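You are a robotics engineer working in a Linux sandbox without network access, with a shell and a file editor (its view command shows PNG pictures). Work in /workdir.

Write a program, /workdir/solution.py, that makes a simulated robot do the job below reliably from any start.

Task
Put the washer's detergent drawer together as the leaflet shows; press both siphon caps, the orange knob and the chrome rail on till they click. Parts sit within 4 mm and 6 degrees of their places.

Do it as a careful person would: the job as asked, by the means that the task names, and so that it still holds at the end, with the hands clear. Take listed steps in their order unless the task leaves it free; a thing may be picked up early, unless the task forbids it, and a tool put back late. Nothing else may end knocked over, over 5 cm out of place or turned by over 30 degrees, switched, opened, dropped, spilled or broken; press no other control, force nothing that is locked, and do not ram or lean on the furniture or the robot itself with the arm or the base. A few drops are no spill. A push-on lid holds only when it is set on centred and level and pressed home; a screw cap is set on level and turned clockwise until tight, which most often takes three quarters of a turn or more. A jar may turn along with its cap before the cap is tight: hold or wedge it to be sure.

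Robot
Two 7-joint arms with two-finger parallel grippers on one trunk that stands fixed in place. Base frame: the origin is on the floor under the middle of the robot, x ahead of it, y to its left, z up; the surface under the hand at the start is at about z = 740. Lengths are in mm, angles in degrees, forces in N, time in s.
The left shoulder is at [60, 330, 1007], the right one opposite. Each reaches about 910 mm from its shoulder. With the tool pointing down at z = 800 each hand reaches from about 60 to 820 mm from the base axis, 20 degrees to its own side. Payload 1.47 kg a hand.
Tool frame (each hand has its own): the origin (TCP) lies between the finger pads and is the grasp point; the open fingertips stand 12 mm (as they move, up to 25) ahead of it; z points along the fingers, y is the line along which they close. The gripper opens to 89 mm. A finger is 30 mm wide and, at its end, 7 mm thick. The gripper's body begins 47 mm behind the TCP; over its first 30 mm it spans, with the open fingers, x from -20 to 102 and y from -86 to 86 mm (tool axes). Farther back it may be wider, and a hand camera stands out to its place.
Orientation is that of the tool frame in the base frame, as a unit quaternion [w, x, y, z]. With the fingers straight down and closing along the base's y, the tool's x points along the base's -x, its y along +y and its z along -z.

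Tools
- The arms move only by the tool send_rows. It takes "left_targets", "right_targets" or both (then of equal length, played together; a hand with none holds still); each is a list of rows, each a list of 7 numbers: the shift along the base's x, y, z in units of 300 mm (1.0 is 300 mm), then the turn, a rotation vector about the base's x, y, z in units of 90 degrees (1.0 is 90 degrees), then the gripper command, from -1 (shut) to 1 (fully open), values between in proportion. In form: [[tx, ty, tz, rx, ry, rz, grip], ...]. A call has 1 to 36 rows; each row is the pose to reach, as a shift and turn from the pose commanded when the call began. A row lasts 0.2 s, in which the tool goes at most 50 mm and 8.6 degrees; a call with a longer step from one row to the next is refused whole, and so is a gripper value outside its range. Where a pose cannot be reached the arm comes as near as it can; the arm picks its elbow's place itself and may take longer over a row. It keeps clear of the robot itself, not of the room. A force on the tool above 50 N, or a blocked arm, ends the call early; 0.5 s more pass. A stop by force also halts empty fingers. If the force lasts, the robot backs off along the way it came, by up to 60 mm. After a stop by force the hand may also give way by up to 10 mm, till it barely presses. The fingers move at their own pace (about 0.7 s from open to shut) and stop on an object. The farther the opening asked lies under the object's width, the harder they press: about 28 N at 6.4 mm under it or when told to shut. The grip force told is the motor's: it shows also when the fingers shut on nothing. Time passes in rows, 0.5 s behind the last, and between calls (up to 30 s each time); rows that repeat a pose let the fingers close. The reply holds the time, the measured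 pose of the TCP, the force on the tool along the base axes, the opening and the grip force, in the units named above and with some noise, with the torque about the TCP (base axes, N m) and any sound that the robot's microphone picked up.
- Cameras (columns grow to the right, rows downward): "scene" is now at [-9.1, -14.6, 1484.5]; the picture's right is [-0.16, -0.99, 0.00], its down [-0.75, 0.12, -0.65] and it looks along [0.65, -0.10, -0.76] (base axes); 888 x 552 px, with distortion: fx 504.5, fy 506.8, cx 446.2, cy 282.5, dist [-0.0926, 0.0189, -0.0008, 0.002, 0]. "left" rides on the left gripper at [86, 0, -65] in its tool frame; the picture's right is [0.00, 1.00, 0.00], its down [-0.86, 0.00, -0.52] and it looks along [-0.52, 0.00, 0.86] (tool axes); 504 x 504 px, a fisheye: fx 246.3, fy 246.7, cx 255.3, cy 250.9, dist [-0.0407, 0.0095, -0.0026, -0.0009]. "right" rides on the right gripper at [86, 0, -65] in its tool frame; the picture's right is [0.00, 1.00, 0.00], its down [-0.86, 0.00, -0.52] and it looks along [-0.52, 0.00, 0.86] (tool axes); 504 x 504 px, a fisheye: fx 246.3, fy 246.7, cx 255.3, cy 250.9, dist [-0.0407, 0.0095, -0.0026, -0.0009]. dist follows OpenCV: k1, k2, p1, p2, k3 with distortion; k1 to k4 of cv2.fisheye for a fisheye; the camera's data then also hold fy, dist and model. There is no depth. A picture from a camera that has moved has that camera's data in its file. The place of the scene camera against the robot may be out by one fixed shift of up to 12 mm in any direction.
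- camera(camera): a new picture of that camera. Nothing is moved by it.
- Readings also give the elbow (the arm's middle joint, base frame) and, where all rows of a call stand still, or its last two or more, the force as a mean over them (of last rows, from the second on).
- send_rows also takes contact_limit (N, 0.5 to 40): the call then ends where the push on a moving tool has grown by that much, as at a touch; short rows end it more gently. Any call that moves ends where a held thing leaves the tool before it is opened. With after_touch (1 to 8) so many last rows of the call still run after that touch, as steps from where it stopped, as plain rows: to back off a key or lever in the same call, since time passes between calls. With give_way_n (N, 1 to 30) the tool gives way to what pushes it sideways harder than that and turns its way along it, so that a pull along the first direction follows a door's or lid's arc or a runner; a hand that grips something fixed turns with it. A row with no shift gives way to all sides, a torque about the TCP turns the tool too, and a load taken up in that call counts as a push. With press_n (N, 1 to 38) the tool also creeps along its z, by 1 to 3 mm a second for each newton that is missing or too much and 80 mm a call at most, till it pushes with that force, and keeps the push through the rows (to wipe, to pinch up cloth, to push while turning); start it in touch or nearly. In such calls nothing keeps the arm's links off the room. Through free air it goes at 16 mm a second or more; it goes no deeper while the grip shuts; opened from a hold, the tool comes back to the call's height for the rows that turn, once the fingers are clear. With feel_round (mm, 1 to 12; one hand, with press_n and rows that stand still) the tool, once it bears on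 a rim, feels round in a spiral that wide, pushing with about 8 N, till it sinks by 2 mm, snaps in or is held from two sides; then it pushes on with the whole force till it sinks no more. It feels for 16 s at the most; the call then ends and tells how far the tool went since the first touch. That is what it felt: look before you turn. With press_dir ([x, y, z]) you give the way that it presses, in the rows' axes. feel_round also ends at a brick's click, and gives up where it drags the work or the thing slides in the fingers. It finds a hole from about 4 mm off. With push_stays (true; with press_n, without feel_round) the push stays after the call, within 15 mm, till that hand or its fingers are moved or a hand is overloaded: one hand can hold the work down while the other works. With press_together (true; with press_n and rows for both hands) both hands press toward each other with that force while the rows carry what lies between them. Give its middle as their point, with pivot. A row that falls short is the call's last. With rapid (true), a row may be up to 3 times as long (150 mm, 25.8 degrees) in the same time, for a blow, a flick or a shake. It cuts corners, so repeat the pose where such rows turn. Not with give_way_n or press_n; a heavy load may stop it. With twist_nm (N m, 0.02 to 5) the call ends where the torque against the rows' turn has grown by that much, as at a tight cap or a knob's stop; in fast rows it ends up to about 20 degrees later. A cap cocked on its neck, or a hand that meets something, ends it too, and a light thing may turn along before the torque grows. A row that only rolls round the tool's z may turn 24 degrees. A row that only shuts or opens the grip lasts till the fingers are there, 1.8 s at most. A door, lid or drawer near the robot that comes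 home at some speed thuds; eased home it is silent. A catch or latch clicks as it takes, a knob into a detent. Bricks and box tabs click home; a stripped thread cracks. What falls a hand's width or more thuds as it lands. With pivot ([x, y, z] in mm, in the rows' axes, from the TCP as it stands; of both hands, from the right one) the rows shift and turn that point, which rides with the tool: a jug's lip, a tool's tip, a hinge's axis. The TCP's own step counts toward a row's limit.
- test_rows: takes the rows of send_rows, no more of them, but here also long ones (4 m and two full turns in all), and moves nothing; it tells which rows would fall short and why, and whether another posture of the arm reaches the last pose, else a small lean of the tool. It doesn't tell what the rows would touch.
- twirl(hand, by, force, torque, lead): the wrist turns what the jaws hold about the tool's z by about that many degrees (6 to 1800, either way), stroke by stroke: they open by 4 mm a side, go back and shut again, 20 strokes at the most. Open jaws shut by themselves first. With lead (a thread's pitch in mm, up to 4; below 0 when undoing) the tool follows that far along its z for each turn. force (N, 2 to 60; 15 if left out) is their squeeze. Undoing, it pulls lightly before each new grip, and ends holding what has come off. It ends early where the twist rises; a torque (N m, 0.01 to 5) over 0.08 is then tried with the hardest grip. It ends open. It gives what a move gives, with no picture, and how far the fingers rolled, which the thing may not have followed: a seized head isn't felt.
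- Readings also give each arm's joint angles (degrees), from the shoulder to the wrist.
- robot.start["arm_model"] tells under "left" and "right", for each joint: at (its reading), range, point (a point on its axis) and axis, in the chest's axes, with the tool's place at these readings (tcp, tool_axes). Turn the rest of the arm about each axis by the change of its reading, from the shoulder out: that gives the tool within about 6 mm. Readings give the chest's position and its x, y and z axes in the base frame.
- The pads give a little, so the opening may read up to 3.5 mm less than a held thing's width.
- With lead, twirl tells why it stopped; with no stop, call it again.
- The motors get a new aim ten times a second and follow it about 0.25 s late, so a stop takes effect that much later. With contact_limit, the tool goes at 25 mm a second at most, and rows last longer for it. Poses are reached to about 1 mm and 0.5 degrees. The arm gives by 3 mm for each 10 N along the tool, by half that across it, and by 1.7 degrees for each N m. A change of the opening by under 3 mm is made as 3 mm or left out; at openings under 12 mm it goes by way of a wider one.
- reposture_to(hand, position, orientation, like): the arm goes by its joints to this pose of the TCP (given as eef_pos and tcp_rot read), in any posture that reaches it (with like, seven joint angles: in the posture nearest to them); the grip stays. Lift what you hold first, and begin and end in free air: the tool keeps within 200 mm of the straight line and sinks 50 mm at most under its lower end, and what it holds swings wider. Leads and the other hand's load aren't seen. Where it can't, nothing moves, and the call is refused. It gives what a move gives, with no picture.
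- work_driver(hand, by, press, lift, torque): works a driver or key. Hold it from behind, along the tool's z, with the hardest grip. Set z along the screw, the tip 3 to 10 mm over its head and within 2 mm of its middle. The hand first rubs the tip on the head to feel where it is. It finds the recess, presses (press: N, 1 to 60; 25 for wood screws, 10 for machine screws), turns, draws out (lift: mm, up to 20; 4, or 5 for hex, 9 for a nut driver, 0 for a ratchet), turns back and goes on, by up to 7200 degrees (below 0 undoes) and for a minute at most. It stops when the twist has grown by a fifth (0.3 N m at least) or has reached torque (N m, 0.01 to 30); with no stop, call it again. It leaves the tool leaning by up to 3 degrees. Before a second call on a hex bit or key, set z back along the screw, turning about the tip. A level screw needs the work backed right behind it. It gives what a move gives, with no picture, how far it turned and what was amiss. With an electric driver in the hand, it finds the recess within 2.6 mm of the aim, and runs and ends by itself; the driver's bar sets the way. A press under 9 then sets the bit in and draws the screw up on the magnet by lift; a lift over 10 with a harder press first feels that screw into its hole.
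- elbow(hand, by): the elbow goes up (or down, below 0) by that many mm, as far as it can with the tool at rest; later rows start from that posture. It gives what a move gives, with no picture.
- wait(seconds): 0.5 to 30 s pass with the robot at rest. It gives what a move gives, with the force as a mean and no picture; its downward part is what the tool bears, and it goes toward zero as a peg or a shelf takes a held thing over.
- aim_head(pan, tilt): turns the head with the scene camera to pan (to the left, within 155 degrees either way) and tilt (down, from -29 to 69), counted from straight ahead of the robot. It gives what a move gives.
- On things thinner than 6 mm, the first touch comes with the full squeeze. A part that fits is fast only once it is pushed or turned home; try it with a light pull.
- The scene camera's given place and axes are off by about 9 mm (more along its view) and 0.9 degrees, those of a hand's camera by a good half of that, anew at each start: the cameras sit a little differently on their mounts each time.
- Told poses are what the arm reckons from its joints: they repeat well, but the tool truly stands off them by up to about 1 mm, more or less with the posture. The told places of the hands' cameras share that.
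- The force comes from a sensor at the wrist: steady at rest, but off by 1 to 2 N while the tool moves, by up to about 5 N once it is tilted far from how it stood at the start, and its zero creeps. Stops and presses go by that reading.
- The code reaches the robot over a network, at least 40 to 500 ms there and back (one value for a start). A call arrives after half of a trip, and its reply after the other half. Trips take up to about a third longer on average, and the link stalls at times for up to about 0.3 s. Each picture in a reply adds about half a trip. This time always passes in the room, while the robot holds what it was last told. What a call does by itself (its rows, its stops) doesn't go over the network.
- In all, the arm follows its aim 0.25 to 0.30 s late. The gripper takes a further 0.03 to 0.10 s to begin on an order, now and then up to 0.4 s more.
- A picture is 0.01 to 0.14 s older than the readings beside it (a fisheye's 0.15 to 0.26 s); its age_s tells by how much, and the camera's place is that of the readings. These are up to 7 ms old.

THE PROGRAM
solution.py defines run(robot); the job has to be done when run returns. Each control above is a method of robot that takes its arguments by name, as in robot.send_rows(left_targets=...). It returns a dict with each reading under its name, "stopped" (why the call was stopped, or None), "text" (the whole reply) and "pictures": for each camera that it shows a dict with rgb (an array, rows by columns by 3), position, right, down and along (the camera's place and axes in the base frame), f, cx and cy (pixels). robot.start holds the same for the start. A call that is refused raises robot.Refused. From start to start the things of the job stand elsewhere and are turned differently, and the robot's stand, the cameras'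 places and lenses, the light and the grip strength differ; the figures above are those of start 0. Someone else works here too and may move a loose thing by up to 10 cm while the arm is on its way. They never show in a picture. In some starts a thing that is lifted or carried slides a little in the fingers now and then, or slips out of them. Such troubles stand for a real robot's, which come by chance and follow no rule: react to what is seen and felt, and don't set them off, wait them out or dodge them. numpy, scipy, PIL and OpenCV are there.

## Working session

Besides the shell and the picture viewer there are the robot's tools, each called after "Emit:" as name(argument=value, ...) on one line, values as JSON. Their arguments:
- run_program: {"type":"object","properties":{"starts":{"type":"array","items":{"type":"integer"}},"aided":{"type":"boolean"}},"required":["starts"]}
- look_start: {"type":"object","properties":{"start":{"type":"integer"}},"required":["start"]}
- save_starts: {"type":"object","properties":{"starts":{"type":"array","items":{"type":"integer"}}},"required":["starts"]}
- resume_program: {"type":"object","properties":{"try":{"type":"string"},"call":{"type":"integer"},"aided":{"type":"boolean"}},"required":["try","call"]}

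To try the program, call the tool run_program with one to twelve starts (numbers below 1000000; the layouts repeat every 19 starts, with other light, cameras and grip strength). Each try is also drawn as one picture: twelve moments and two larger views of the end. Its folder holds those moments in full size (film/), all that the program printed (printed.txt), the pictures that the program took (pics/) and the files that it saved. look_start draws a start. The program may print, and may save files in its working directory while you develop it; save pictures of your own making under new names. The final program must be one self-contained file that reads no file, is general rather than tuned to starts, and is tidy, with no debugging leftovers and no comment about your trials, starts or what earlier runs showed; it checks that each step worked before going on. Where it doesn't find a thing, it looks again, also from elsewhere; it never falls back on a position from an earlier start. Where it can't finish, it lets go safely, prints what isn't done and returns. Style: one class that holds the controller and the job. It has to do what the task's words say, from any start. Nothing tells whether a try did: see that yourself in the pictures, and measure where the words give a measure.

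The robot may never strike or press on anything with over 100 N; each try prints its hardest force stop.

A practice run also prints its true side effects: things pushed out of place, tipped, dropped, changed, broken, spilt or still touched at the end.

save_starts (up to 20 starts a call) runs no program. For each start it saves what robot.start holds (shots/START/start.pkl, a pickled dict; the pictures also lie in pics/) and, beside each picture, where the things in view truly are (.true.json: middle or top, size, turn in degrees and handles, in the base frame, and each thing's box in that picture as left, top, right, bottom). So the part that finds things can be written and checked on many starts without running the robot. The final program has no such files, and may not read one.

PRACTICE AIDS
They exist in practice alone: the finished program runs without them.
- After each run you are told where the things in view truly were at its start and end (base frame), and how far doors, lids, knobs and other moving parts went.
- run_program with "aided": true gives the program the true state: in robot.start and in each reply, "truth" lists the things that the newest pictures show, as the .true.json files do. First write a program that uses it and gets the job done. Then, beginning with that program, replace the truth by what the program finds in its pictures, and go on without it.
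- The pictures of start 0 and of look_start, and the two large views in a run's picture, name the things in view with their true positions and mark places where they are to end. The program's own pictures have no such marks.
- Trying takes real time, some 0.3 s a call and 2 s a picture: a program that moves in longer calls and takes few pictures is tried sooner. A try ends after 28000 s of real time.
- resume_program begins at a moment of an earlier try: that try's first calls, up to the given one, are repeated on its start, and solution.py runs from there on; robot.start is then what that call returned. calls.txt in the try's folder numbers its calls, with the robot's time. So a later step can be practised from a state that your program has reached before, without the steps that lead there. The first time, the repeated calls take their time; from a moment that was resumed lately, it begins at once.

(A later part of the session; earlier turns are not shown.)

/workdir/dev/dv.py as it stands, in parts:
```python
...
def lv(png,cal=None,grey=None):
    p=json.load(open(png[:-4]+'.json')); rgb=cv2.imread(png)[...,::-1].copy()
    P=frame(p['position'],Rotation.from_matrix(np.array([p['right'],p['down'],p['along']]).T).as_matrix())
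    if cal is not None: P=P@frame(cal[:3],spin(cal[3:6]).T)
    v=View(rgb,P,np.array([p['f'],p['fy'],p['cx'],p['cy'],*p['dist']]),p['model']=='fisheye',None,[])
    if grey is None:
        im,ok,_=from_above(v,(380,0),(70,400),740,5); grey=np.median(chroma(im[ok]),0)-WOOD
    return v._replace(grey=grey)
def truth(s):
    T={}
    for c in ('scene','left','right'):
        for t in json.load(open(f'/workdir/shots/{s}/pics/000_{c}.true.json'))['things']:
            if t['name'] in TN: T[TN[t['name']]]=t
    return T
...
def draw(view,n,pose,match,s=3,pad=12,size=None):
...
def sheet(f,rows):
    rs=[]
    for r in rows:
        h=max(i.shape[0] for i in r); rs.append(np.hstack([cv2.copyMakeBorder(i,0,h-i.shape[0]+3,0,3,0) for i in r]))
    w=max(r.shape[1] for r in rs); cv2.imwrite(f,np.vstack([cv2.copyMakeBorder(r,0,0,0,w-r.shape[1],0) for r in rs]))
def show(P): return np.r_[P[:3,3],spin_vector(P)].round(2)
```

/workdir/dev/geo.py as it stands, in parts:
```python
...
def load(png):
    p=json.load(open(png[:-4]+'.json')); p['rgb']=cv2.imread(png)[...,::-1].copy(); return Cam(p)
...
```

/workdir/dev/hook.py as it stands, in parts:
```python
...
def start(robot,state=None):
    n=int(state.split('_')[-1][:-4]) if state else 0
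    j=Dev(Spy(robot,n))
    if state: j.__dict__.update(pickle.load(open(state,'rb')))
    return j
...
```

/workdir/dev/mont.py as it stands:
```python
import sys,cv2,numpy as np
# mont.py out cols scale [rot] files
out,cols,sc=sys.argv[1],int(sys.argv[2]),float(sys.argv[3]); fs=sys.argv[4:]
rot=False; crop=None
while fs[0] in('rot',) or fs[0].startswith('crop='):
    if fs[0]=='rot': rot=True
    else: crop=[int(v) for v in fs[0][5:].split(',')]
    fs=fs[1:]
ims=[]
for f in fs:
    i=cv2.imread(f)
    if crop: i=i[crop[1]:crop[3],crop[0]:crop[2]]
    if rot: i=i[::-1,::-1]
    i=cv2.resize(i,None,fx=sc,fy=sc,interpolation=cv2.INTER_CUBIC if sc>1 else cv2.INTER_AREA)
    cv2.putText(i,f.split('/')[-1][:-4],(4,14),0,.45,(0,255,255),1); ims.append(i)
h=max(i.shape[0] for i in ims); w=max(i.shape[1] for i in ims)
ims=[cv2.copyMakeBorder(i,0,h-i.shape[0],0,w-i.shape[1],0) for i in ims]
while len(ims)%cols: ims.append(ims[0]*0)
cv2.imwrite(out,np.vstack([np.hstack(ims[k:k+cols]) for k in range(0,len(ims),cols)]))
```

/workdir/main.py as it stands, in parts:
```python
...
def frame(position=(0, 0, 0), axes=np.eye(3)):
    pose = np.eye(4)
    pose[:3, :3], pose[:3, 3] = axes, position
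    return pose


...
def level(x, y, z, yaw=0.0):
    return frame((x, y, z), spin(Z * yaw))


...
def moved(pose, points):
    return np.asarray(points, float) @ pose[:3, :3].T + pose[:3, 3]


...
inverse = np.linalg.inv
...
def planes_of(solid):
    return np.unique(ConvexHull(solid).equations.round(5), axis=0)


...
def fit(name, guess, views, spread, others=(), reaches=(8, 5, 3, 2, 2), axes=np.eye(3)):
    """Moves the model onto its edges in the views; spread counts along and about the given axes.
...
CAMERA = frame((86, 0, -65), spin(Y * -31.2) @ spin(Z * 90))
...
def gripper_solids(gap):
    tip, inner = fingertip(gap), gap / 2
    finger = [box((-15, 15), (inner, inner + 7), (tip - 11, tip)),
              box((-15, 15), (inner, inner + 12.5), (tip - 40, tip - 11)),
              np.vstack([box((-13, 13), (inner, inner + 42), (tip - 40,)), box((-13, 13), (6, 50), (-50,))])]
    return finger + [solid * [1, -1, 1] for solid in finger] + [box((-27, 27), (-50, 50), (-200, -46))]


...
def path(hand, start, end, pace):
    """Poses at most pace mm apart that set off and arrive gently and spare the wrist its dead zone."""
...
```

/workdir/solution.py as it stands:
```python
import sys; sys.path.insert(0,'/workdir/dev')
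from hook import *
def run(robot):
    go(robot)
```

```bash
cd /workdir && for s in 1 6; do echo "### $s"; cut -c1-200 runs/013_start$s/printed.txt | grep -v -E '^(left_|right_|chest|head pan|left j|right j|    )' | sed -n '/== knob/,$p' | head -75; done
```

```text
### 1
== knob: call 333 t=661.5 real=901 cpu=36
  335 locate knob 0.94 [544.  284.8 752.5] x140 z3 tilt0
  338 locate knob 0.96 [544.  283.8 752.5] x148 z-43 tilt0
  341 close knob left [544.  283.8 773.6  -6.9   0.    0. ] 24 23.7
  348 hand knob 0.86 shell 0.9 [-0.2  0.2] off [ 1.1  1.6 46.5] [ 2.2 -1.4 -0.5] slid [ 1.4 -0.7 -1.1]
  351 hand knob 0.72 shell 0.88 [ 0.1 -0. ] off [ 0.7  0.5 15.5] [ 2.5 -2.8  0.2] slid [ 0.9  0.  -0.2]
  354 hand knob 0.67 shell 0.88 [0.2 0.1] off [ 0.1  0.2 15.1] [ 6.2 -6.4  0.2] slid [ 0.8 -0.1 -0.8]
  357 hand knob 0.70 shell 0.84 [-0.3 -0. ] off [ 0.1 -0.9 15.6] [-5.9  5.8  0.1] slid [-1.3  0.1  0.3]
  359 down True [-0.3 -0.1  3.1]
  359 release [-0.3 -0.1  3.1]
  366 touch 4 True 66.8 [0.1 0.5 0.2]
  [367 t=716.9] heard: snap | stopped 
  367 touch 38 True 65.8 [-0.2  1.1  1.7]
== panel: call 368 t=718.8 real=992 cpu=39
  370 locate panel 0.42 [ 600.3 -228.7  754.7] x-175 z-85 tilt90
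  372 locate panel 0.72 [ 688.2 -302.7  782.3] x95 z-164 tilt0
  374 locate panel 0.53 [ 688.4 -302.6  782.6] x95 z-173 tilt0
Setback: the panel is gone from where it was.
  381 large shell 0.77 [363.6  -2.7 740.4] 0
  383 locate panel 0.46 [ 613.1 -383.8  754.6] x4 z94 tilt90
  385 locate panel 0.74 [ 688.3 -302.8  782.4] x95 z-162 tilt0
  387 locate panel 0.44 [ 688.2 -302.9  782.5] x95 z151 tilt0
Setback: the panel is gone from where it was.
  392 large shell 0.74 [363.2  -2.5 740.4] -1
  394 locate panel 0.48 [ 613.6 -390.6  754.6] x-176 z-86 tilt90
  396 locate panel 0.71 [ 688.3 -302.6  782.5] x95 z-162 tilt0
  398 locate panel 0.63 [ 688.1 -302.9  782.6] x95 z171 tilt0
  401 close panel right [ 692.  -300.6  823.8   94.6   -0.1   12. ] 13.5 13.6
  407 hand panel 0.62 shell 0.89 [0.2 0.2] off [-0.5 -1.9 94.2] [-0.6 -0.2  0.3] slid [-1.   1.2 -2.7]
  410 hand panel 0.62 shell 0.85 [-0.1  0.1] off [-1.   1.2 50.1] [ 0.7  1.  -0.4] slid [-0.2 -0.9  1.8]
  412 down True [0.2 0.2 1.4]
  412 release [0.2 0.2 1.4]
  419 touch 4 True 80.9 [-0.6 -0.2  1. ]
== rail: call 420 t=848.4 real=1186 cpu=68
  422 locate rail 0.77 [ 632.8 -306.4  751.3] x96 z-71 tilt0
  425 locate rail 0.8 [ 632.3 -305.7  751.1] x95 z97 tilt0
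  428 close rail right [ 632.3 -305.7  774.3  -85.1    0.     0. ] 22 22.1
  434 hand rail 0.84 shell 0.89 [ 0.4 -0.1] off [ 0.5 -0.9 23.1] [0.6 0.  0.2] slid [ 0.9  0.7 -0.4]
  437 hand rail 0.84 shell 0.86 [-0.1  0. ] off [ 0.1  0.7 14.2] [ 0.7 -0.2  0.3] slid [0.1 0.  0. ]
  439 down True [0.5 0.5 2.3]
  439 release [0.5 0.5 2.3]
  445 touch 4 False 81.2 [-0.4 -0.4  0.2]
Setback: the rail is not home.
  452 large shell 0.76 [363.   -2.  740.4] 0
  454 locate rail 0.62 [ 362.9 -115.8  827.3] x-0 z-90 tilt3
  456 locate rail 0.41 [ 362.7 -115.8  828.3] x-1 z-24 tilt3
Setback: the rail is gone from where it was.
  461 large shell 0.79 [363.3  -2.2 740.4] 0
  463 locate rail 0.6 [ 318.2 -181.7  744.4] x-1 z-169 tilt4
Setback: there is no room to take the rail.
  468 large shell 0.78 [363.3  -2.5 740.4] 0
  470 locate rail 0.84 [ 350.6 -273.   749.7] x167 z82 tilt14
  473 locate rail 0.77 [ 350.2 -273.   748.1] x166 z73 tilt9
  476 close rail right [ 351.1 -269.6  771.   -13.7   -8.6   -0. ] 22 22.8
  482 hand rail 0.71 shell 0.87 [-0.1 -0.2] off [ 0.2 -0.2 23.2] [ 1.8 -0.6 -0.6] slid [ 0.2  1.1 -1.1]
  485 hand rail 0.78 shell 0.86 [0.1 0. ] off [-0.  -0.4 13.8] [0.6 0.5 0.2] slid [ 0.1 -0.6  0.2]
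  487 down False [ 0.   0.2 -6.3]
  487 release [ 0.   0.2 -6.3]
  493 touch 4 False 80.7 [-0.4 -0.2  0.2]
Setback: the rail is not home.
  500 large shell 0.75 [363.4  -2.3 740.4] 0
  502 locate rail 0.76 [ 369.8 -165.1  744.6] x15 z157 tilt10
Setback: there is no room to take the rail.
  507 large shell 0.79 [363.3  -2.5 740.4] 0
  509 locate rail 0.83 [ 368.2 -162.2  753.9] x15 z139 tilt4
Setback: there is no room to take the rail.
Given up after too many setbacks in one step. Not done: rail.
end t=1019.9 real=1443 cpu=91
### 6
== knob: call 257 t=466.2 real=668 cpu=25
  259 locate knob 0.94 [549.4 301.8 752.2] x111 z-37 tilt0
  262 locate knob 0.95 [549.4 300.9 752.2] x115 z-24 tilt0
  265 close knob left [549.4 300.8 773.2   0.4   0.   -0. ] 24 24.1
  272 hand knob 0.78 shell 0.86 [-0.7  0.7] off [ 2.4 -0.  47.6] [ 1.6 -1.8 -0.6] slid [ 2.3  0.  -1.7]
  275 hand knob 0.68 shell 0.8 [-0.2 -0.2] off [ 0.3  0.8 14.6] [ 0.3 -0.7  0.4] slid [-0.5  0.1  0.3]
  277 down True [ 0.  -1.   8.3]
  280 hand knob 0.67 shell 0.84 [ 0.4 -0.4] off [ 0.5  1.9 15.7] [ 7.6 -7.4 -0.3] slid [ 1.6 -0.6 -0.6]
  283 hand knob 0.66 shell 0.83 [0.  0.1] off [-0.9  0.3 15.7] [-1.4  1.4  0.2] slid [-0.6 -0.1 -0.3]
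  286 hand knob 0.66 shell 0.85 [0.2 0.1] off [ 0.5 -0.3 14.3] [ 0.2 -0.1 -0.3] slid [0.8 0.2 0.3]
  289 down True [ 0.5 -1.   9.5]
  292 hand knob 0.65 shell 0.85 [ 0.4 -0.5] off [-0.9  0.8 15.4] [ 0.6 -0.1  0.3] slid [ 0.   0.3 -0.3]
  295 down False [0.1 0.3 2.9]
  295 release [0.1 0.3 2.9]
  302 touch 4 True 66.9 [1.1 0.3 0.2]
  [303 t=529.4] heard: snap | stopped 
  303 touch 38 True 65.9 [0.  1.7 3.8]
== panel: call 304 t=531.3 real=779 cpu=28
  306 locate panel 0.53 [ 708.6 -259.8  781.9] x-84 z-177 tilt1
  308 locate panel 0.7 [ 686.1 -263.3  782.1] x96 z172 tilt0
  310 locate panel 0.44 [ 686.6 -263.4  782.3] x96 z123 tilt0
Setback: the panel is gone from where it was.
  317 large shell 0.76 [365.1 -38.5 740.1] 1
  319 locate panel 0.35 [ 687.3 -262.9  782.2] x96 z148 tilt0
  321 locate panel 0.69 [ 686.6 -263.4  782.1] x96 z-175 tilt0
  323 locate panel 0.54 [ 597.  -188.5  754.9] x6 z96 tilt90
Setback: the panel is gone from where it was.
  328 large shell 0.77 [365.4 -38.3 740.1] 1
  330 locate panel 0.51 [ 708.5 -260.2  781.9] x-84 z-176 tilt0
  332 locate panel 0.7 [ 686.3 -263.1  782.3] x96 z177 tilt0
  334 locate panel 0.58 [ 686.6 -263.1  782.2] x96 z-13 tilt0
  337 close panel right [ 690.4 -260.8  823.5   96.2    0.    12. ] 13.5 13.7
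  343 hand panel 0.65 shell 0.82 [-0.5 -0.2] off [-1.5 -0.8 87.8] [ 0.2  1.1 -0. ] slid [-0.6  0.3  4.2]
  346 hand panel 0.66 shell 0.84 [-0.1  0. ] off [-0.1 -0.2 52.2] [-0.1  0.   0.1] slid [-0.1  0.3  0.3]
  348 down True [1.1 0.2 1. ]
  348 release [1.1 0.2 1. ]
  355 touch 4 True 80.8 [-0.2  0.1  0.4]
== rail: call 356 t=663.7 real=984 cpu=67
  358 locate rail 0.62 [ 631.6 -268.8  751. ] x97 z-111 tilt0
  361 locate rail 0.75 [ 630.7 -267.6  750.9] x96 z93 tilt0
  364 close rail right [ 630.7 -267.6  774.   -83.5   -0.    -0. ] 22 22.1
  370 hand rail 0.86 shell 0.85 [-0.5 -0.6] off [ 3.4 -0.6 21.6] [ 1.6 -0.2  0.4] slid [3.2 0.4 0.4]
  373 hand rail 0.85 shell 0.82 [-0. -0.] off [ 0.7  0.7 14.5] [ 0.7 -0.4  0.3] slid [ 0.4 -0.2 -0.2]
  375 down True [0.8 1.2 2.2]
  375 release [0.8 1.2 2.2]
  381 touch 4 True 90.4 [-0.7  0.1  0.5]
  [382 t=704.9] heard: snap | stopped 
  382 touch 38 True 89.3 [-0.2 -0.2  2.3]
The drawer is put together.
end t=715.6 real=1062 cpu=69
```

```bash
cd /workdir && ls runs/013_start6/pics/*.png | xargs -n1 basename | tr '\n' ' ' | cut -c1000-2400; ls runs/013_start6/; python3 - <<'E'
import sys; sys.path.insert(0,'/workdir/dev')
from dv import *
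for s in range(19):
    t=truth(s)
    print(s,[ (n,np.round(t[n]['centre'][:2]).astype(int).tolist(),round(t[n]['yaw'])) for n in ('panel','rail','right tray') if n in t])
E
```

```text
_right.png 315_left.png 317_right.png 321_left.png 322_right.png 324_left.png 325_right.png 327_left.png 328_right.png 333_left.png 334_right.png 343_left.png 349_right.png 351_right.png 354_right.png 361_right.png 363_right.png 366_right.png 368_right.png 373_right.png 375_right.png 378_right.png 380_right.png 388_left.png 389_right.png 391_left.png 392_right.png 400_right.png 405_right.png 408_right.png 417_left.png 418_right.png 420_left.png 421_right.png 427_right.png 
calls.txt
film
film.png
fits0.png
fits1.png
pics
printed.txt
solution.py
state_108.pkl
state_137.pkl
state_164.pkl
state_194.pkl
state_223.pkl
state_257.pkl
state_304.pkl
state_356.pkl
state_43.pkl
0 [('panel', [736, -338], -99), ('rail', [673, -329], -99), ('right tray', [658, -327], -99)]
1 [('panel', [696, -302], -85), ('rail', [633, -307], -85), ('right tray', [618, -308], -85)]
2 [('panel', [685, -214], -84), ('rail', [621, -221], -84), ('right tray', [606, -222], -84)]
3 [('panel', [690, -263], -84), ('rail', [627, -270], -84), ('right tray', [612, -272], -84)]
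4 [('panel', [735, -314], -91), ('rail', [671, -313], -91)]
5 [('panel', [790, -350], -95), ('rail', [726, -344], -95), ('right tray', [711, -343], -95)]
6 [('panel', [694, -262], -84), ('rail', [630, -269], -84)]
7 [('panel', [686, -298], -100), ('rail', [623, -287], -100), ('right tray', [609, -284], -100)]
8 [('panel', [692, -263], -83), ('rail', [629, -271], -83), ('right tray', [614, -273], -83)]
9 [('panel', [740, -364], -93), ('rail', [676, -360], -93)]
10 [('panel', [687, -373], -95), ('rail', [624, -367], -95), ('right tray', [609, -366], -95)]
11 [('panel', [735, -291], -82), ('rail', [671, -299], -82), ('right tray', [657, -301], -82)]
12 [('panel', [793, -304], -86), ('rail', [729, -308], -86), ('right tray', [714, -309], -86)]
13 [('panel', [745, -177], -84), ('rail', [681, -184], -84), ('right tray', [666, -185], -84)]
14 [('panel', [686, -253], -96), ('rail', [622, -246], -96)]
15 [('panel', [746, -350], -84), ('rail', [683, -357], -84)]
16 [('panel', [687, -280], -96), ('rail', [624, -274], -96), ('right tray', [609, -272], -96)]
17 [('panel', [739, -180], -93), ('rail', [676, -176], -93), ('right tray', [661, -175], -93)]
18 [('panel', [695, -294], -90), ('rail', [632, -294], -90)]
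```

```bash
cd /workdir && python3 dev/mont.py /tmp/m.png 3 1 runs/013_start6/pics/{349,351,354,380,388,389}_*.png
```

```text
(no output)
```

View /tmp/m.png

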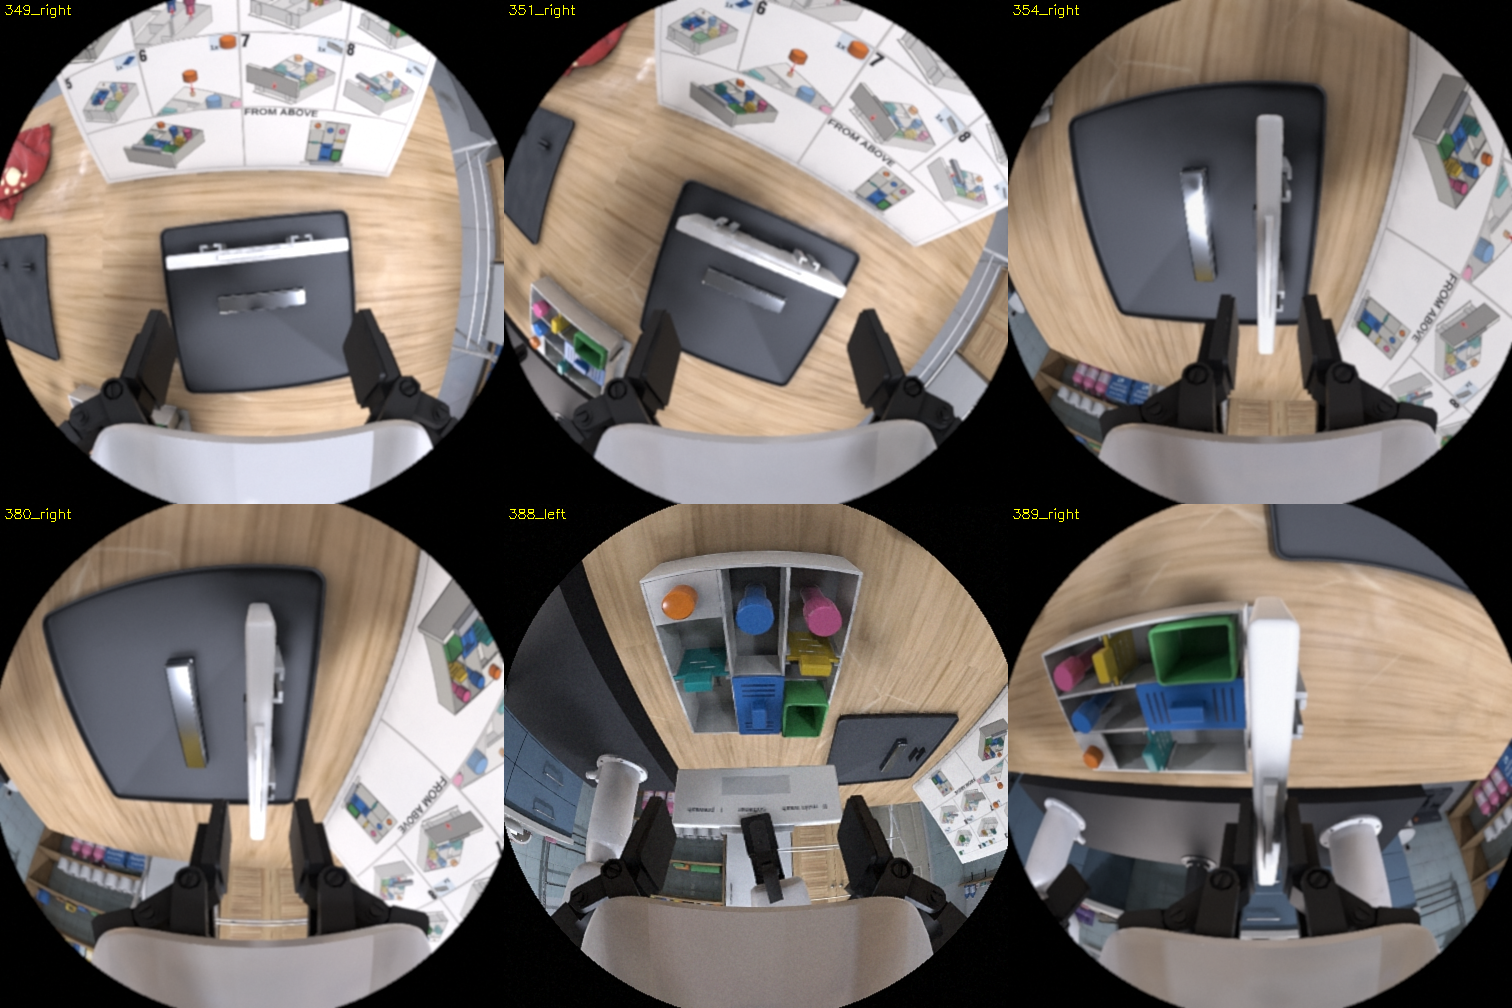

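```bash
cd /workdir && for s in 1; do echo "### $s"; cut -c1-200 runs/013_start$s/printed.txt | grep -v -E '^(left_|right_|chest|head pan|left j|right j|    )' | sed  '/== knob/,$d' | grep -v -E 'release|refit'; done;  echo; cut -c1-330 runs/013_start14/printed.txt | grep -v -E '^(left_|right_|chest|head pan|left j|right j|    )' | sed -n '/== blue/,$p' | head -30
```

```text
### 1
  6 large shell 0.98 [606.6 -30.8 740. ] -74
  6 large left tray 0.7 [594.5 233.8 740. ] 94
  6 large right tray 0.67 [ 619.6 -310.2  740. ] 5
  8 large shell 0.86 [613.7 -39.5 740. ] -75
  18 touch 4 True 29.9 [ 0.  -0.6 -2.6]
  22 large shell 0.93 [360.7  -1.1 740. ] 0
  25 touch 3 True 50.4 [-0.3  0.   0.7]
  cal right [-1.74 -1.12 -0.46 -0.5   0.19  0.36] [359.95  -0.54 740.4    0.     0.    -0.31]
  cal left [-0.38 -1.79 -3.82 -0.18 -0.54  0.21] [359.43  -0.52 740.4    0.     0.    -0.26]
== blue cap: call 43 t=97.1 real=131 cpu=9
  45 locate blue cap 0.82 [500.2 221.7 757.4] x-100 z-100 tilt87
  48 locate blue cap 0.87 [501.1 220.9 757.2] x-108 z-102 tilt86
  51 close blue cap left [497.6 204.3 780.3  78.   -0.    0. ] 26 26.0
  61 locate blue cap 0.83 [357.8 190.6 752.4] x-67 z120 tilt86
  [62 t=140.4] left hand out of reach, approached as far as the arm can: row 4 (row 4: joint 4 at its end (1 is at the shoulder); short by 8.0 mm and 6.0 degrees)[71.1, -92.1, -52.9, 181.3, -85.0, 71.
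Setback: the left hand does not reach that far.
  67 large shell 0.94 [359.5  -0.3 740.4] 0
  70 locate blue cap 0.81 [357.7 190.5 752.1] x-78 z120 tilt87
  [71 t=160.5] left hand out of reach, approached as far as the arm can: row 5 (row 5: joint 4 at its end (1 is at the shoulder); short by 9.0 mm and 7.0 degrees)[74.1, -107.2, -62.1, 181.3, -90.3, 84
Setback: the left hand does not reach that far.
  76 large shell 0.94 [359.6  -0.1 740.4] 0
  79 locate blue cap 0.84 [358.1 190.3 751.9] x-93 z120 tilt87
  [80 t=180.5] left hand out of reach, approached as far as the arm can: row 4 (row 4: joint 4 at its end (1 is at the shoulder); short by 10.0 mm and 6.0 degrees)[80.1, -105.0, -56.8, 181.3, -90.0, 8
Setback: the left hand does not reach that far.
  85 large shell 0.95 [359.5  -0.  740.4] 0
  88 locate blue cap 0.82 [357.7 189.7 751.6] x-93 z120 tilt87
  91 locate blue cap 0.96 [357.6 190.2 751.3] x-109 z120 tilt88
  94 close blue cap left [349.  204.9 767.9 -59.8   0.    0. ] 26 25.3
  104 locate blue cap 0.86 [360.9 189.9 750.8] x-69 z120 tilt88
  [105 t=231.6] left hand out of reach, approached as far as the arm can: row 4 (row 4: joint 4 at its end (1 is at the shoulder); short by 9.0 mm and 6.0 degrees)[78.2, -102.5, -57.5, 181.2, -90.2, 8
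Setback: the left hand does not reach that far.
  110 large shell 0.96 [359.7  -0.  740.4] 0
  113 locate blue cap 0.86 [361.  190.1 750.7] x-91 z120 tilt89
  [114 t=251.4] left hand out of reach, approached as far as the arm can: row 5 (row 5: joint 4 at its end (1 is at the shoulder); short by 9.0 mm and 6.0 degrees)[72.4, -103.7, -62.1, 181.2, -90.2, 8
Setback: the left hand does not reach that far.
  119 large shell 0.96 [359.7  -0.1 740.4] 0
  122 locate blue cap 0.86 [361.  190.4 750.4] x-124 z120 tilt89
  125 locate blue cap 0.84 [435.3 227.  752.2] x172 z150 tilt88
  129 locate blue cap 0.76 [436.7 226.6 751.8] x-154 z149 tilt89
  132 close blue cap left [412.1 241.3 768.6 -30.8   0.  -55. ] 26 25.5
  138 hand blue cap 0.62 shell 0.9 [-0.2 -0.7] off [ 3.8  1.  85.9] [-0.8 -1.7  0.4] slid [ 2.  -0.  -3.3]
  141 hand blue cap 0.57 shell 0.88 [-0.  -0.2] off [-2.7  0.4 43.5] [-0.7  3.4 -0. ] slid [-1.7 -0.3  2.1]
  144 hand blue cap 0.65 shell 0.88 [-0.   0.1] off [ 0.9 -0.3 43.4] [-0.3 -0.7 -0.2] slid [ 0.6 -0.1  0.2]
  146 down False [-0.  -0.   1.7]
  153 touch 4 True 67.4 [0.1 0.5 0.4]
  [154 t=329.1] heard: snap | stopped 
  154 touch 38 True 66.4 [-0.1  0.2 -0.4]
== pink cap: call 155 t=331.1 real=424 cpu=21
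  159 locate pink cap 0.86 [561.9 137.  758.4] x75 z-65 tilt91
  162 locate pink cap 0.94 [562.5 135.6 759. ] x-9 z-65 tilt89
  165 close pink cap left [568.8 121.8 775.2 -65.4   0.  -12. ] 26 26.0
  176 locate pink cap 0.85 [357.8 189.3 754.1] x-86 z100 tilt89
  [177 t=378.3] left hand out of reach, approached as far as the arm can: row 5 (row 5: joint 4 at its end (1 is at the shoulder); short by 7.0 mm and 6.0 degrees)[70.7, -102.9, -61.9, 181.2, -90.1, 7
Setback: the left hand does not reach that far.
  182 large shell 0.96 [360.1  -1.4 740.4] 0
  185 locate pink cap 0.84 [358.1 189.5 753.7] x-100 z99 tilt89
  188 locate pink cap 0.79 [358.5 188.9 752.9] x-111 z100 tilt89
  191 close pink cap left [354.1 215.  770.7 -80.3   0.  -45. ] 26 25.5
  197 hand pink cap 0.78 shell 0.88 [ 0.1 -0.7] off [ 0.7  0.4 84.3] [ 0.1 -0.   0.1] slid [ 0.4 -0.  -0.7]
  200 hand pink cap 0.77 shell 0.84 [-0.1 -0.1] off [ 0.8  0.4 44.1] [ 0.2 -0.7  0. ] slid [ 0.4 -0.1 -0.4]
  202 down True [ 0.4 -0.6  1.7]
  209 touch 4 True 67.3 [-0.7  0.2  0.3]
  [210 t=448.1] heard: snap | stopped 
  210 touch 38 True 66.2 [-0.2  0.1  1.3]
== gate: call 211 t=450.0 real=584 cpu=24
  214 locate gate 0.91 [661.7 161.2 775. ] x93 z-155 tilt0
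  216 locate gate 0.94 [661.6 161.5 775.1] x93 z-153 tilt0
  219 close gate left [661.5 161.4 813.7 -87.    0.2  -0. ] 12 12.0
  225 hand gate 0.75 shell 0.8 [-0.2 -0.4] off [ 1.3  1.6 93.1] [ 0.3 -0.6 -0.8] slid [ 0.4 -0.4 -1.6]
  228 hand gate 0.78 shell 0.81 [0.  0.1] off [ 0.4  0.1 51.5] [-0.3  0.4 -0. ] slid [ 0.4 -0.4  1.4]
  230 down True [ 0.2 -0.6 -0.2]
  237 touch 4 True 65.9 [-0.2  0.2 -0.1]
== divider: call 238 t=498.8 real=653 cpu=25
  241 locate divider 0.7 [654.5 282.1 775. ] x93 z10 tilt0
  243 locate divider 0.7 [654.3 281.1 775.1] x94 z10 tilt0
  246 close divider left [654.4 281.1 813.7 -85.8  -0.2   0. ] 12 12.0
  252 hand divider 0.83 shell 0.86 [0.4 0.1] off [ 1.6  0.9 92.5] [ 0.8 -0.9 -1.4] slid [ 1.2 -0.9 -0.5]
  255 hand divider 0.78 shell 0.84 [0.  0.2] off [-0.8 -0.3 52.5] [ 0.1  0.9 -0.1] slid [-0.6 -0.3  0.7]
  257 down True [-0.2 -0.1 -0.3]
  264 touch 4 True 66.0 [-0.3  0.2  0. ]
== insert: call 265 t=548.4 real=726 cpu=26
  267 locate insert 0.73 [ 557.5 -242.9  773.6] x93 z123 tilt0
  269 locate insert 0.84 [ 557.3 -244.2  773.6] x94 z-146 tilt0
  272 close insert right [ 557.2 -244.3  810.1  -85.7    0.1   -0. ] 60 60.5
  279 hand insert 0.48 shell 0.87 [ 0.1 -0.2] off [-0.9 -1.3 92.5] [-0.7 -1.3  1.3] slid [-0.2  2.3 -0.2]
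  282 hand insert 0.50 shell 0.82 [-0. -0.] off [-1.1 -1.8 51.5] [-1.3  1.6 -0.3] slid [-1.5  0.8  0.7]
  285 hand insert 0.50 shell 0.81 [0.  0.2] off [ 0.5 -0.7 53.2] [-1.  -0.7  0.9] slid [ 0.7  0.7 -0.2]
  288 hand insert 0.52 shell 0.8 [ 0.1 -0.2] off [-0.3 -0.2 53.1] [-0.4  0.6  0.5] slid [0.1 0.7 0.1]
  290 down False [ 0.8 -0.2  4.8]
  298 touch 4 True 61.8 [-0.4  0.1  0.7]
== cover: call 299 t=609.8 real=825 cpu=32
  302 locate cover 0.71 [ 568.8 -377.6  757.3] x-175 z-76 tilt0
  305 locate cover 0.98 [ 568.9 -378.4  757.4] x-175 z-4 tilt0
  308 close cover right [ 568.9 -378.4  782.6    4.6    0.    -0. ] 30 29.9
  314 hand cover 0.62 shell 0.92 [-0.1 -0.3] off [ 0.1  0.1 52.5] [ 0.3 -1.6  0.4] slid [0.2 0.4 1.3]
  317 hand cover 0.70 shell 0.88 [-0.1  0.5] off [-0.6 -0.7 16.9] [2.3 2.5 0.2] slid [-0.5 -0.  -1.2]
  320 hand cover 0.69 shell 0.89 [ 0. -0.] off [ 0.6 -0.4 16.4] [ 1.5 -1.3 -0. ] slid [-0.1  0.   0.7]
  323 hand cover 0.67 shell 0.9 [-0.  -0.1] off [ 0.2 -0.2 15.4] [ 0.4 -1.3  0.2] slid [ 0.2  0.  -0.4]
  325 down True [0.2 0.4 1. ]
  332 touch 4 True 67.1 [-0.4 -0.2  0.6]

== blue cap: call 43 t=91.1 real=127 cpu=9
  45 locate blue cap 0.97 [509.6 298.9 757.1] x69 z68 tilt84
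  48 locate blue cap 0.91 [510.8 299.5 758. ] x76 z69 tilt90
  51 close blue cap left [516.7 315.4 780.1  69.4  -0.   -0. ] 26 25.9
  61 locate blue cap 0.83 [389.3 193.5 753.4] x-57 z103 tilt89
  64 locate blue cap 0.88 [389.2 192.6 752.4] x-78 z103 tilt89
  67 close blue cap left [382.7 220.5 769.3 -77.    0.  -55. ] 26 25.5
  73 hand blue cap 0.62 shell 0.85 [-1.   0.6] off [ 0.  -0.8 85.4] [-0.9  1.1  0.3] slid [-1.5 -0.7 -0.6]
  76 hand blue cap 0.68 shell 0.84 [-0.1 -0. ] off [ 0.5  0.7 42.5] [-0.4 -1.5  0.3] slid [1.  0.  0.3]
  79 hand blue cap 0.66 shell 0.83 [0.  0.1] off [ 0.3 -0.1 44.1] [-0.3  0.  -0.3] slid [ 0.  -0.3 -0. ]
  81 down False [-0.3 -0.5  6.5]
  81 release [-0.3 -0.5  6.5]
  86 refit 0.89 [ 1.4 -1.6]
  88 touch 4 True 67.4 [0.  0.4 0.3]
  [89 t=173.3] heard: snap | stopped 
  89 touch 38 True 66.0 [-0.5  0.   1. ]
== pink cap: call 90 t=175.1 real=245 cpu=11
  93 locate pink cap 0.83 [630.4 316.2 759. ] x8 z46 tilt89
  96 locate pink cap 0.93 [630.3 315.  759.9] x5 z46 tilt89
  99 close pink cap left [634.  318.8 776.8  45.8  -0.  -55. ] 26 25.9
  [103 t=197.5] left hand out of reach, approached as far as the arm can: row 5 (row 5: joint 1, 7 at its end (1 is at the shoulder); short by 15.0 mm and 0.0 degrees)[175.2, -40.5, -128.1, 113.4, -47.9, 102.4, 175.5]
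Setback: the left hand does not reach that far.
Setback: it found no way there; nothing moved.
Setback: it found no way there; nothing moved.
Setback: it found no way there; nothing moved.
Setback: it found no way there; nothing moved.
Setback: it found no way there; nothing moved.
Given up after too many setbacks in one step. Not done: pink cap, gate, divider, insert, cover, knob, panel, rail.
  [113 t=213.6] left hand out of reach, approached as far as the arm can: row 5 (row 5: joint 1, 7 at its end (1 is at the shoulder); short by 9.0 mm and 0.0 degrees)[175.3, -41.2, -128.5, 113.3, -48.2, 102.0, 175.5]
end t=218.4 real=315 cpu=12
```

```bash
cd /workdir && cat dev/kin2.py | head -80; python3 - <<'E'
import pickle,numpy as np
np.set_printoptions(suppress=True,precision=2,linewidth=170)
s=pickle.load(open('/workdir/shots/0/start.pkl','rb'))
m=s['arm_model']['left']
print(m if not isinstance(m,dict) else '\n'.join(f'{k}: {v}' for k,v in m.items()))
E
grep -rn "test_rows" runs/*/printed.txt | head -3; grep -l test_rows runs/*/solution.py
```

```text
import numpy as np
LO=np.array([-175,-116,-175,-3,-175,-95,-175.]); HI=np.array([175,118,175,181,175,178,175.])
UP=np.array([52.5,0,293.]); FORE=np.array([-77.5,0,342.5]); HAND=np.array([-76,0,247.]); FLIP=np.diag([-1.,-1,1])
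def rz(a):
    a=np.asarray(a,float);c,s=np.cos(a),np.sin(a);o=np.zeros_like(a)
    return np.stack([c,-s,o,s,c,o,o,o,o+1],-1).reshape(a.shape+(3,3))
def ry(a):
    a=np.asarray(a,float);c,s=np.cos(a),np.sin(a);o=np.zeros_like(a)
    return np.stack([c,o,s,o,o+1,o,-s,o,c],-1).reshape(a.shape+(3,3))
def shoulder(h): return np.array([60,330. if h=='left' else -330.,1007])
def sign(h): return np.array([-1,1,-1,1,-1,1,-1.]) if h=='left' else np.ones(7)
def fk(h,q):
    q=np.radians(np.asarray(q,float)*sign(h)); R=rz(q[...,0])@ry(q[...,1])@rz(q[...,2]); e=shoulder(h)+R@UP
    R=R@ry(q[...,3]); w=e+R@FORE; R=R@rz(q[...,4])@ry(q[...,5]); p=w+R@HAND
    return p,R@rz(q[...,6])@FLIP,e,w
def ik(h,p,R,step=2):
    q7=np.radians(np.arange(-174,175,step)); R6=R@FLIP@rz(-q7); d=p-R6@HAND-shoulder(h)
    a,b=np.linalg.norm(UP),np.linalg.norm(FORE)
    with np.errstate(invalid='ignore'):
        q4=np.arccos(((d*d).sum(1)-a*a-b*b)/(2*a*b))+np.arctan2(UP[0],UP[2])-np.arctan2(FORE[0],FORE[2])
        d4=ry(-q4)@UP+FORE; d6=np.einsum('nji,nj->ni',R6,d); out=[]
        for s in (1,-1):
            q6=-np.arctan2(d6[:,0],d6[:,2])+s*np.arccos(d4[:,2]/np.hypot(d6[:,0],d6[:,2]))
            v=np.einsum('nij,nj->ni',ry(q6),d6); q5=np.arctan2(d4[:,1],d4[:,0])-np.arctan2(v[:,1],v[:,0])
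            M=R6@ry(-q6)@rz(-q5)@ry(-q4)
            for t in (1,-1):
                out.append(np.stack([np.arctan2(t*M[:,1,2],t*M[:,0,2]),t*np.arccos(M[:,2,2]),np.arctan2(t*M[:,2,1],-t*M[:,2,0]),q4,q5,q6,q7],1))
    q=(np.degrees(np.vstack(out))*sign(h)+180)%360-180
    q=q[~np.isnan(q).any(1)]
    return q[((q>LO)&(q<HI)).all(1)]
def margin(q): return np.minimum(q-LO,HI-q).min(-1)
def best(h,p,R,near=None):
    q=ik(h,p,R)
    if not len(q): return None
    _,_,e,w=fk(h,q); side=1 if h=='left' else -1
    c=-np.minimum(margin(q),45)+np.maximum(0,1150-e[:,2])*.2+np.maximum(0,250-side*e[:,1])*.2+np.maximum(0,40-q[:,3])
    c+=0.05*np.abs(q[:,[0,2,4]]).sum(1)
    if near is not None: c+=.05*np.abs(q-near).sum(1)
    return q[np.argmin(c)]
at: [89.27, -29.68, -65.58, 120.63, -27.9, 74.48, -145.08]
range: [[-175.0, 175.0], [-116.0, 118.0], [-175.0, 175.0], [-3.0, 181.0], [-175.0, 175.0], [-95.0, 178.0], [-175.0, 175.0]]
point: [[60.0, 330.0, 0.0], [60.0, 330.0, 0.0], [58.2, 475.1, 254.6], [106.2, 456.8, 265.3], [412.7, 287.3, 240.0], [412.7, 287.3, 240.0], [475.1, 243.8, 143.1]]
axis: [[0.0, 0.0, -1.0], [0.9999, 0.0127, 0.0], [0.0063, -0.4951, -0.8688], [0.4033, 0.7963, -0.4508], [-0.7906, 0.5513, 0.2665], [0.5721, 0.8202, 0.0002], [-0.001, 0.0004, 1.0]]
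slides: [False, False, False, False, False, False, False]
tcp: [475.2, 243.7, -6.7]
tool_axes: [[-1.0, -0.0004, -0.001], [-0.0004, 1.0, -0.0004], [0.001, -0.0004, -1.0]]
```

```bash
cd /workdir && df -h /workdir | tail -1; du -sh runs
cat > /tmp/t4.py <<'E'
import sys; sys.path.insert(0,'/workdir/dev')
from dv import *
import re
rows=[]
for d in sorted(glob.glob('/workdir/runs/013_*')):
    fs=sorted(glob.glob(d+'/pics/0[012]*_[lr]*.png')); fs=[f for f in fs if '000_' not in f][:2]
    l=[x for x in open(d+'/printed.txt') if 'large shell' in x][1]
    x,y,z,yaw=map(float,re.findall(r'-?[\d.]+',l.split('[')[1]))
    S=level(x,y,z,yaw); v=lv(fs[1]); P=v.pose@inverse(CAMERA)
    v=v._replace(blockers=[planes_of(moved(P,s)) for s in gripper_solids(24)])
    a=fit('shell',S,[v],(5,5,.5,.2,.2,2)); b=fit('shell',S,[v],(10,10,10,1,1,3),reaches=(16,8,5,3,2)); c=fit('shell',S,[v],(10,10,10,1,1,3),reaches=(24,16,8,5,3,2))
    t=truth(int(d.split('start')[1]))['shell']; T=level(*t['centre'][:2],740,t['yaw'])@frame((0,9,0))
    print(d[-8:],'first',show(inverse(T)@S)[[0,1,5]],[(round(f.score,2),show(inverse(T)@f.pose)[[0,1,2,5]]) for f in (a,b,c)])
    rows.append(draw(v,'shell',b.pose,b.matches[0],size=480))
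sheet('/tmp/m.png',[rows[:3],rows[3:]])
E
python3 /tmp/t4.py
```

```text
/dev/vda        252G  2.0G   80G   3% /
472M	runs
3_start0 first [-7.4   0.44 -1.  ] [(np.float64(0.37), array([-5.64, -1.56,  1.32, -0.74])), (np.float64(0.94), array([ 3.45,  5.63, 10.86, -0.87])), (np.float64(0.94), array([ 3.45,  5.63, 10.86, -0.87]))]
3_start1 first [ 1.06  0.76 -0.  ] [(np.float64(0.92), array([ 0.09, -1.63,  0.26,  0.15])), (np.float64(0.93), array([ 0.17, -1.68,  0.26,  0.07])), (np.float64(0.93), array([ 0.17, -1.69,  0.26,  0.07]))]
_start12 first [1.64 1.99 0.  ] [(np.float64(0.87), array([ 6.07, -1.95,  7.36,  0.22])), (np.float64(0.95), array([ 6.28, -2.32,  7.73, -0.03])), (np.float64(0.95), array([ 6.28, -2.33,  7.73, -0.03]))]
_start14 first [5.4  2.21 1.  ] [(np.float64(0.93), array([5.28, 5.31, 8.73, 0.55])), (np.float64(0.93), array([5.35, 5.28, 8.95, 0.52])), (np.float64(0.93), array([5.35, 5.28, 8.95, 0.52]))]
3_start5 first [ 1.56 -1.17  0.  ] [(np.float64(0.92), array([-0.08, -1.13,  4.23,  0.19])), (np.float64(0.94), array([-0.03, -1.24,  4.34,  0.11])), (np.float64(0.94), array([-0.03, -1.24,  4.34,  0.11]))]
3_start6 first [-3.34  3.96  0.  ] [(np.float64(0.86), array([-6.94, -3.73, -0.57,  0.3 ])), (np.float64(0.88), array([-6.95, -3.76, -0.59,  0.26])), (np.float64(0.88), array([-6.95, -3.76, -0.59,  0.27]))]
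```

View /tmp/m.png

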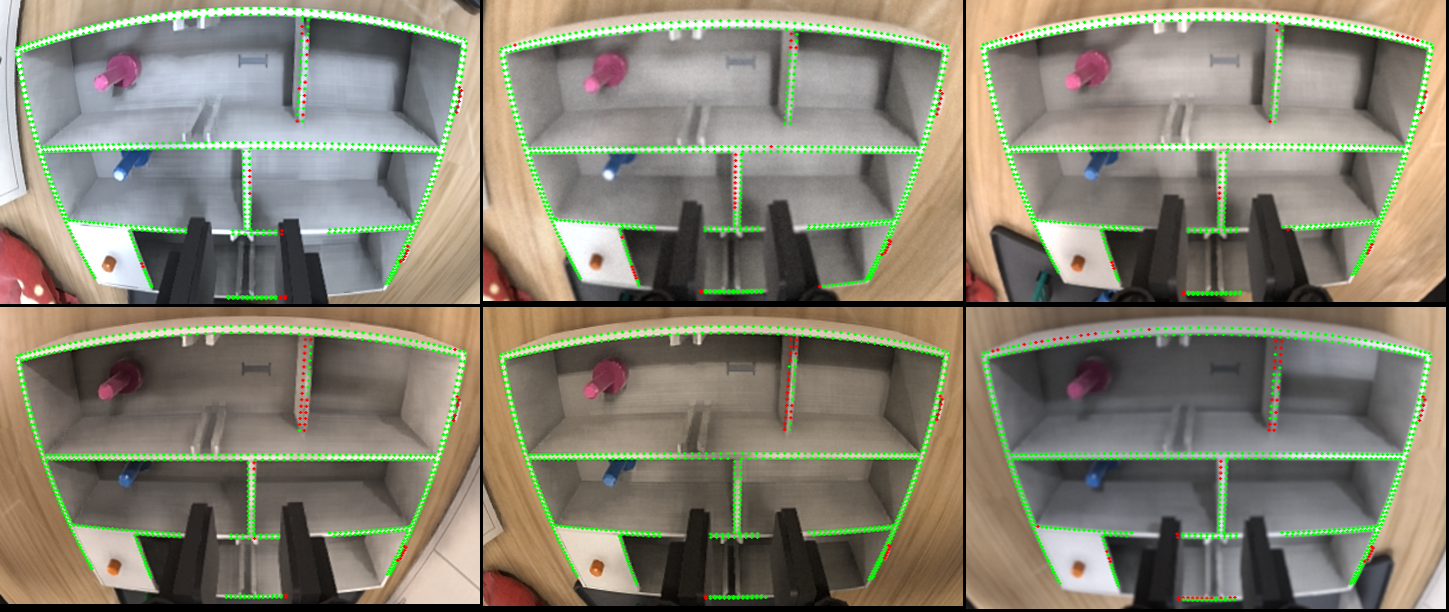

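```bash
cd /workdir && for d in runs/012_*; do echo $d; ls $d/*.pkl 2>/dev/null| tr '\n' ' '; ls $d/pics/*_right.png | xargs -n1 basename | tr '\n' ' '; echo; done; ls runs/013_start1/pics/*_right.png | xargs -n1 basename | tr '\n' ' ' | cut -c500-
```

```text
runs/012_start1
runs/012_start1/state_35.pkl runs/012_start1/state_60.pkl 000_right.png 010_right.png 027_right.png 029_right.png 032_right.png 034_right.png 050_right.png 053_right.png 065_right.png 069_right.png 072_right.png 084_right.png 088_right.png 098_right.png 101_right.png 104_right.png 
runs/012_start15
runs/012_start15/state_35.pkl runs/012_start15/state_59.pkl 000_right.png 010_right.png 026_right.png 029_right.png 031_right.png 034_right.png 049_right.png 052_right.png 064_right.png 067_right.png 082_right.png 086_right.png 097_right.png 100_right.png 120_right.png 123_right.png 
runs/012_start4
runs/012_start4/state_35.pkl runs/012_start4/state_59.pkl 000_right.png 010_right.png 026_right.png 029_right.png 031_right.png 034_right.png 049_right.png 052_right.png 064_right.png 067_right.png 082_right.png 086_right.png 097_right.png 100_right.png 120_right.png 123_right.png 
runs/012_start5
runs/012_start5/state_35.pkl 000_right.png 009_right.png 026_right.png 028_right.png 031_right.png 033_right.png 049_right.png 052_right.png 054_right.png 057_right.png 059_right.png 
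.png 377_right.png 396_right.png 399_right.png 402_right.png 405_right.png 419_right.png 421_right.png 423_right.png 431_right.png 433_right.png 435_right.png 437_right.png 442_right.png 444_right.png 447_right.png 449_right.png 458_right.png 461_right.png 469_right.png 474_right.png 477_right.png 486_right.png 489_right.png 496_right.png 505_right.png 507_right.png 509_right.png 514_right.png 516_right.png 522_right.png 524_right.png 527_right.png 536_right.png 539_right.png 545_right.png 555_right.png 557_right.png 562_right.png 564_right.png 
```

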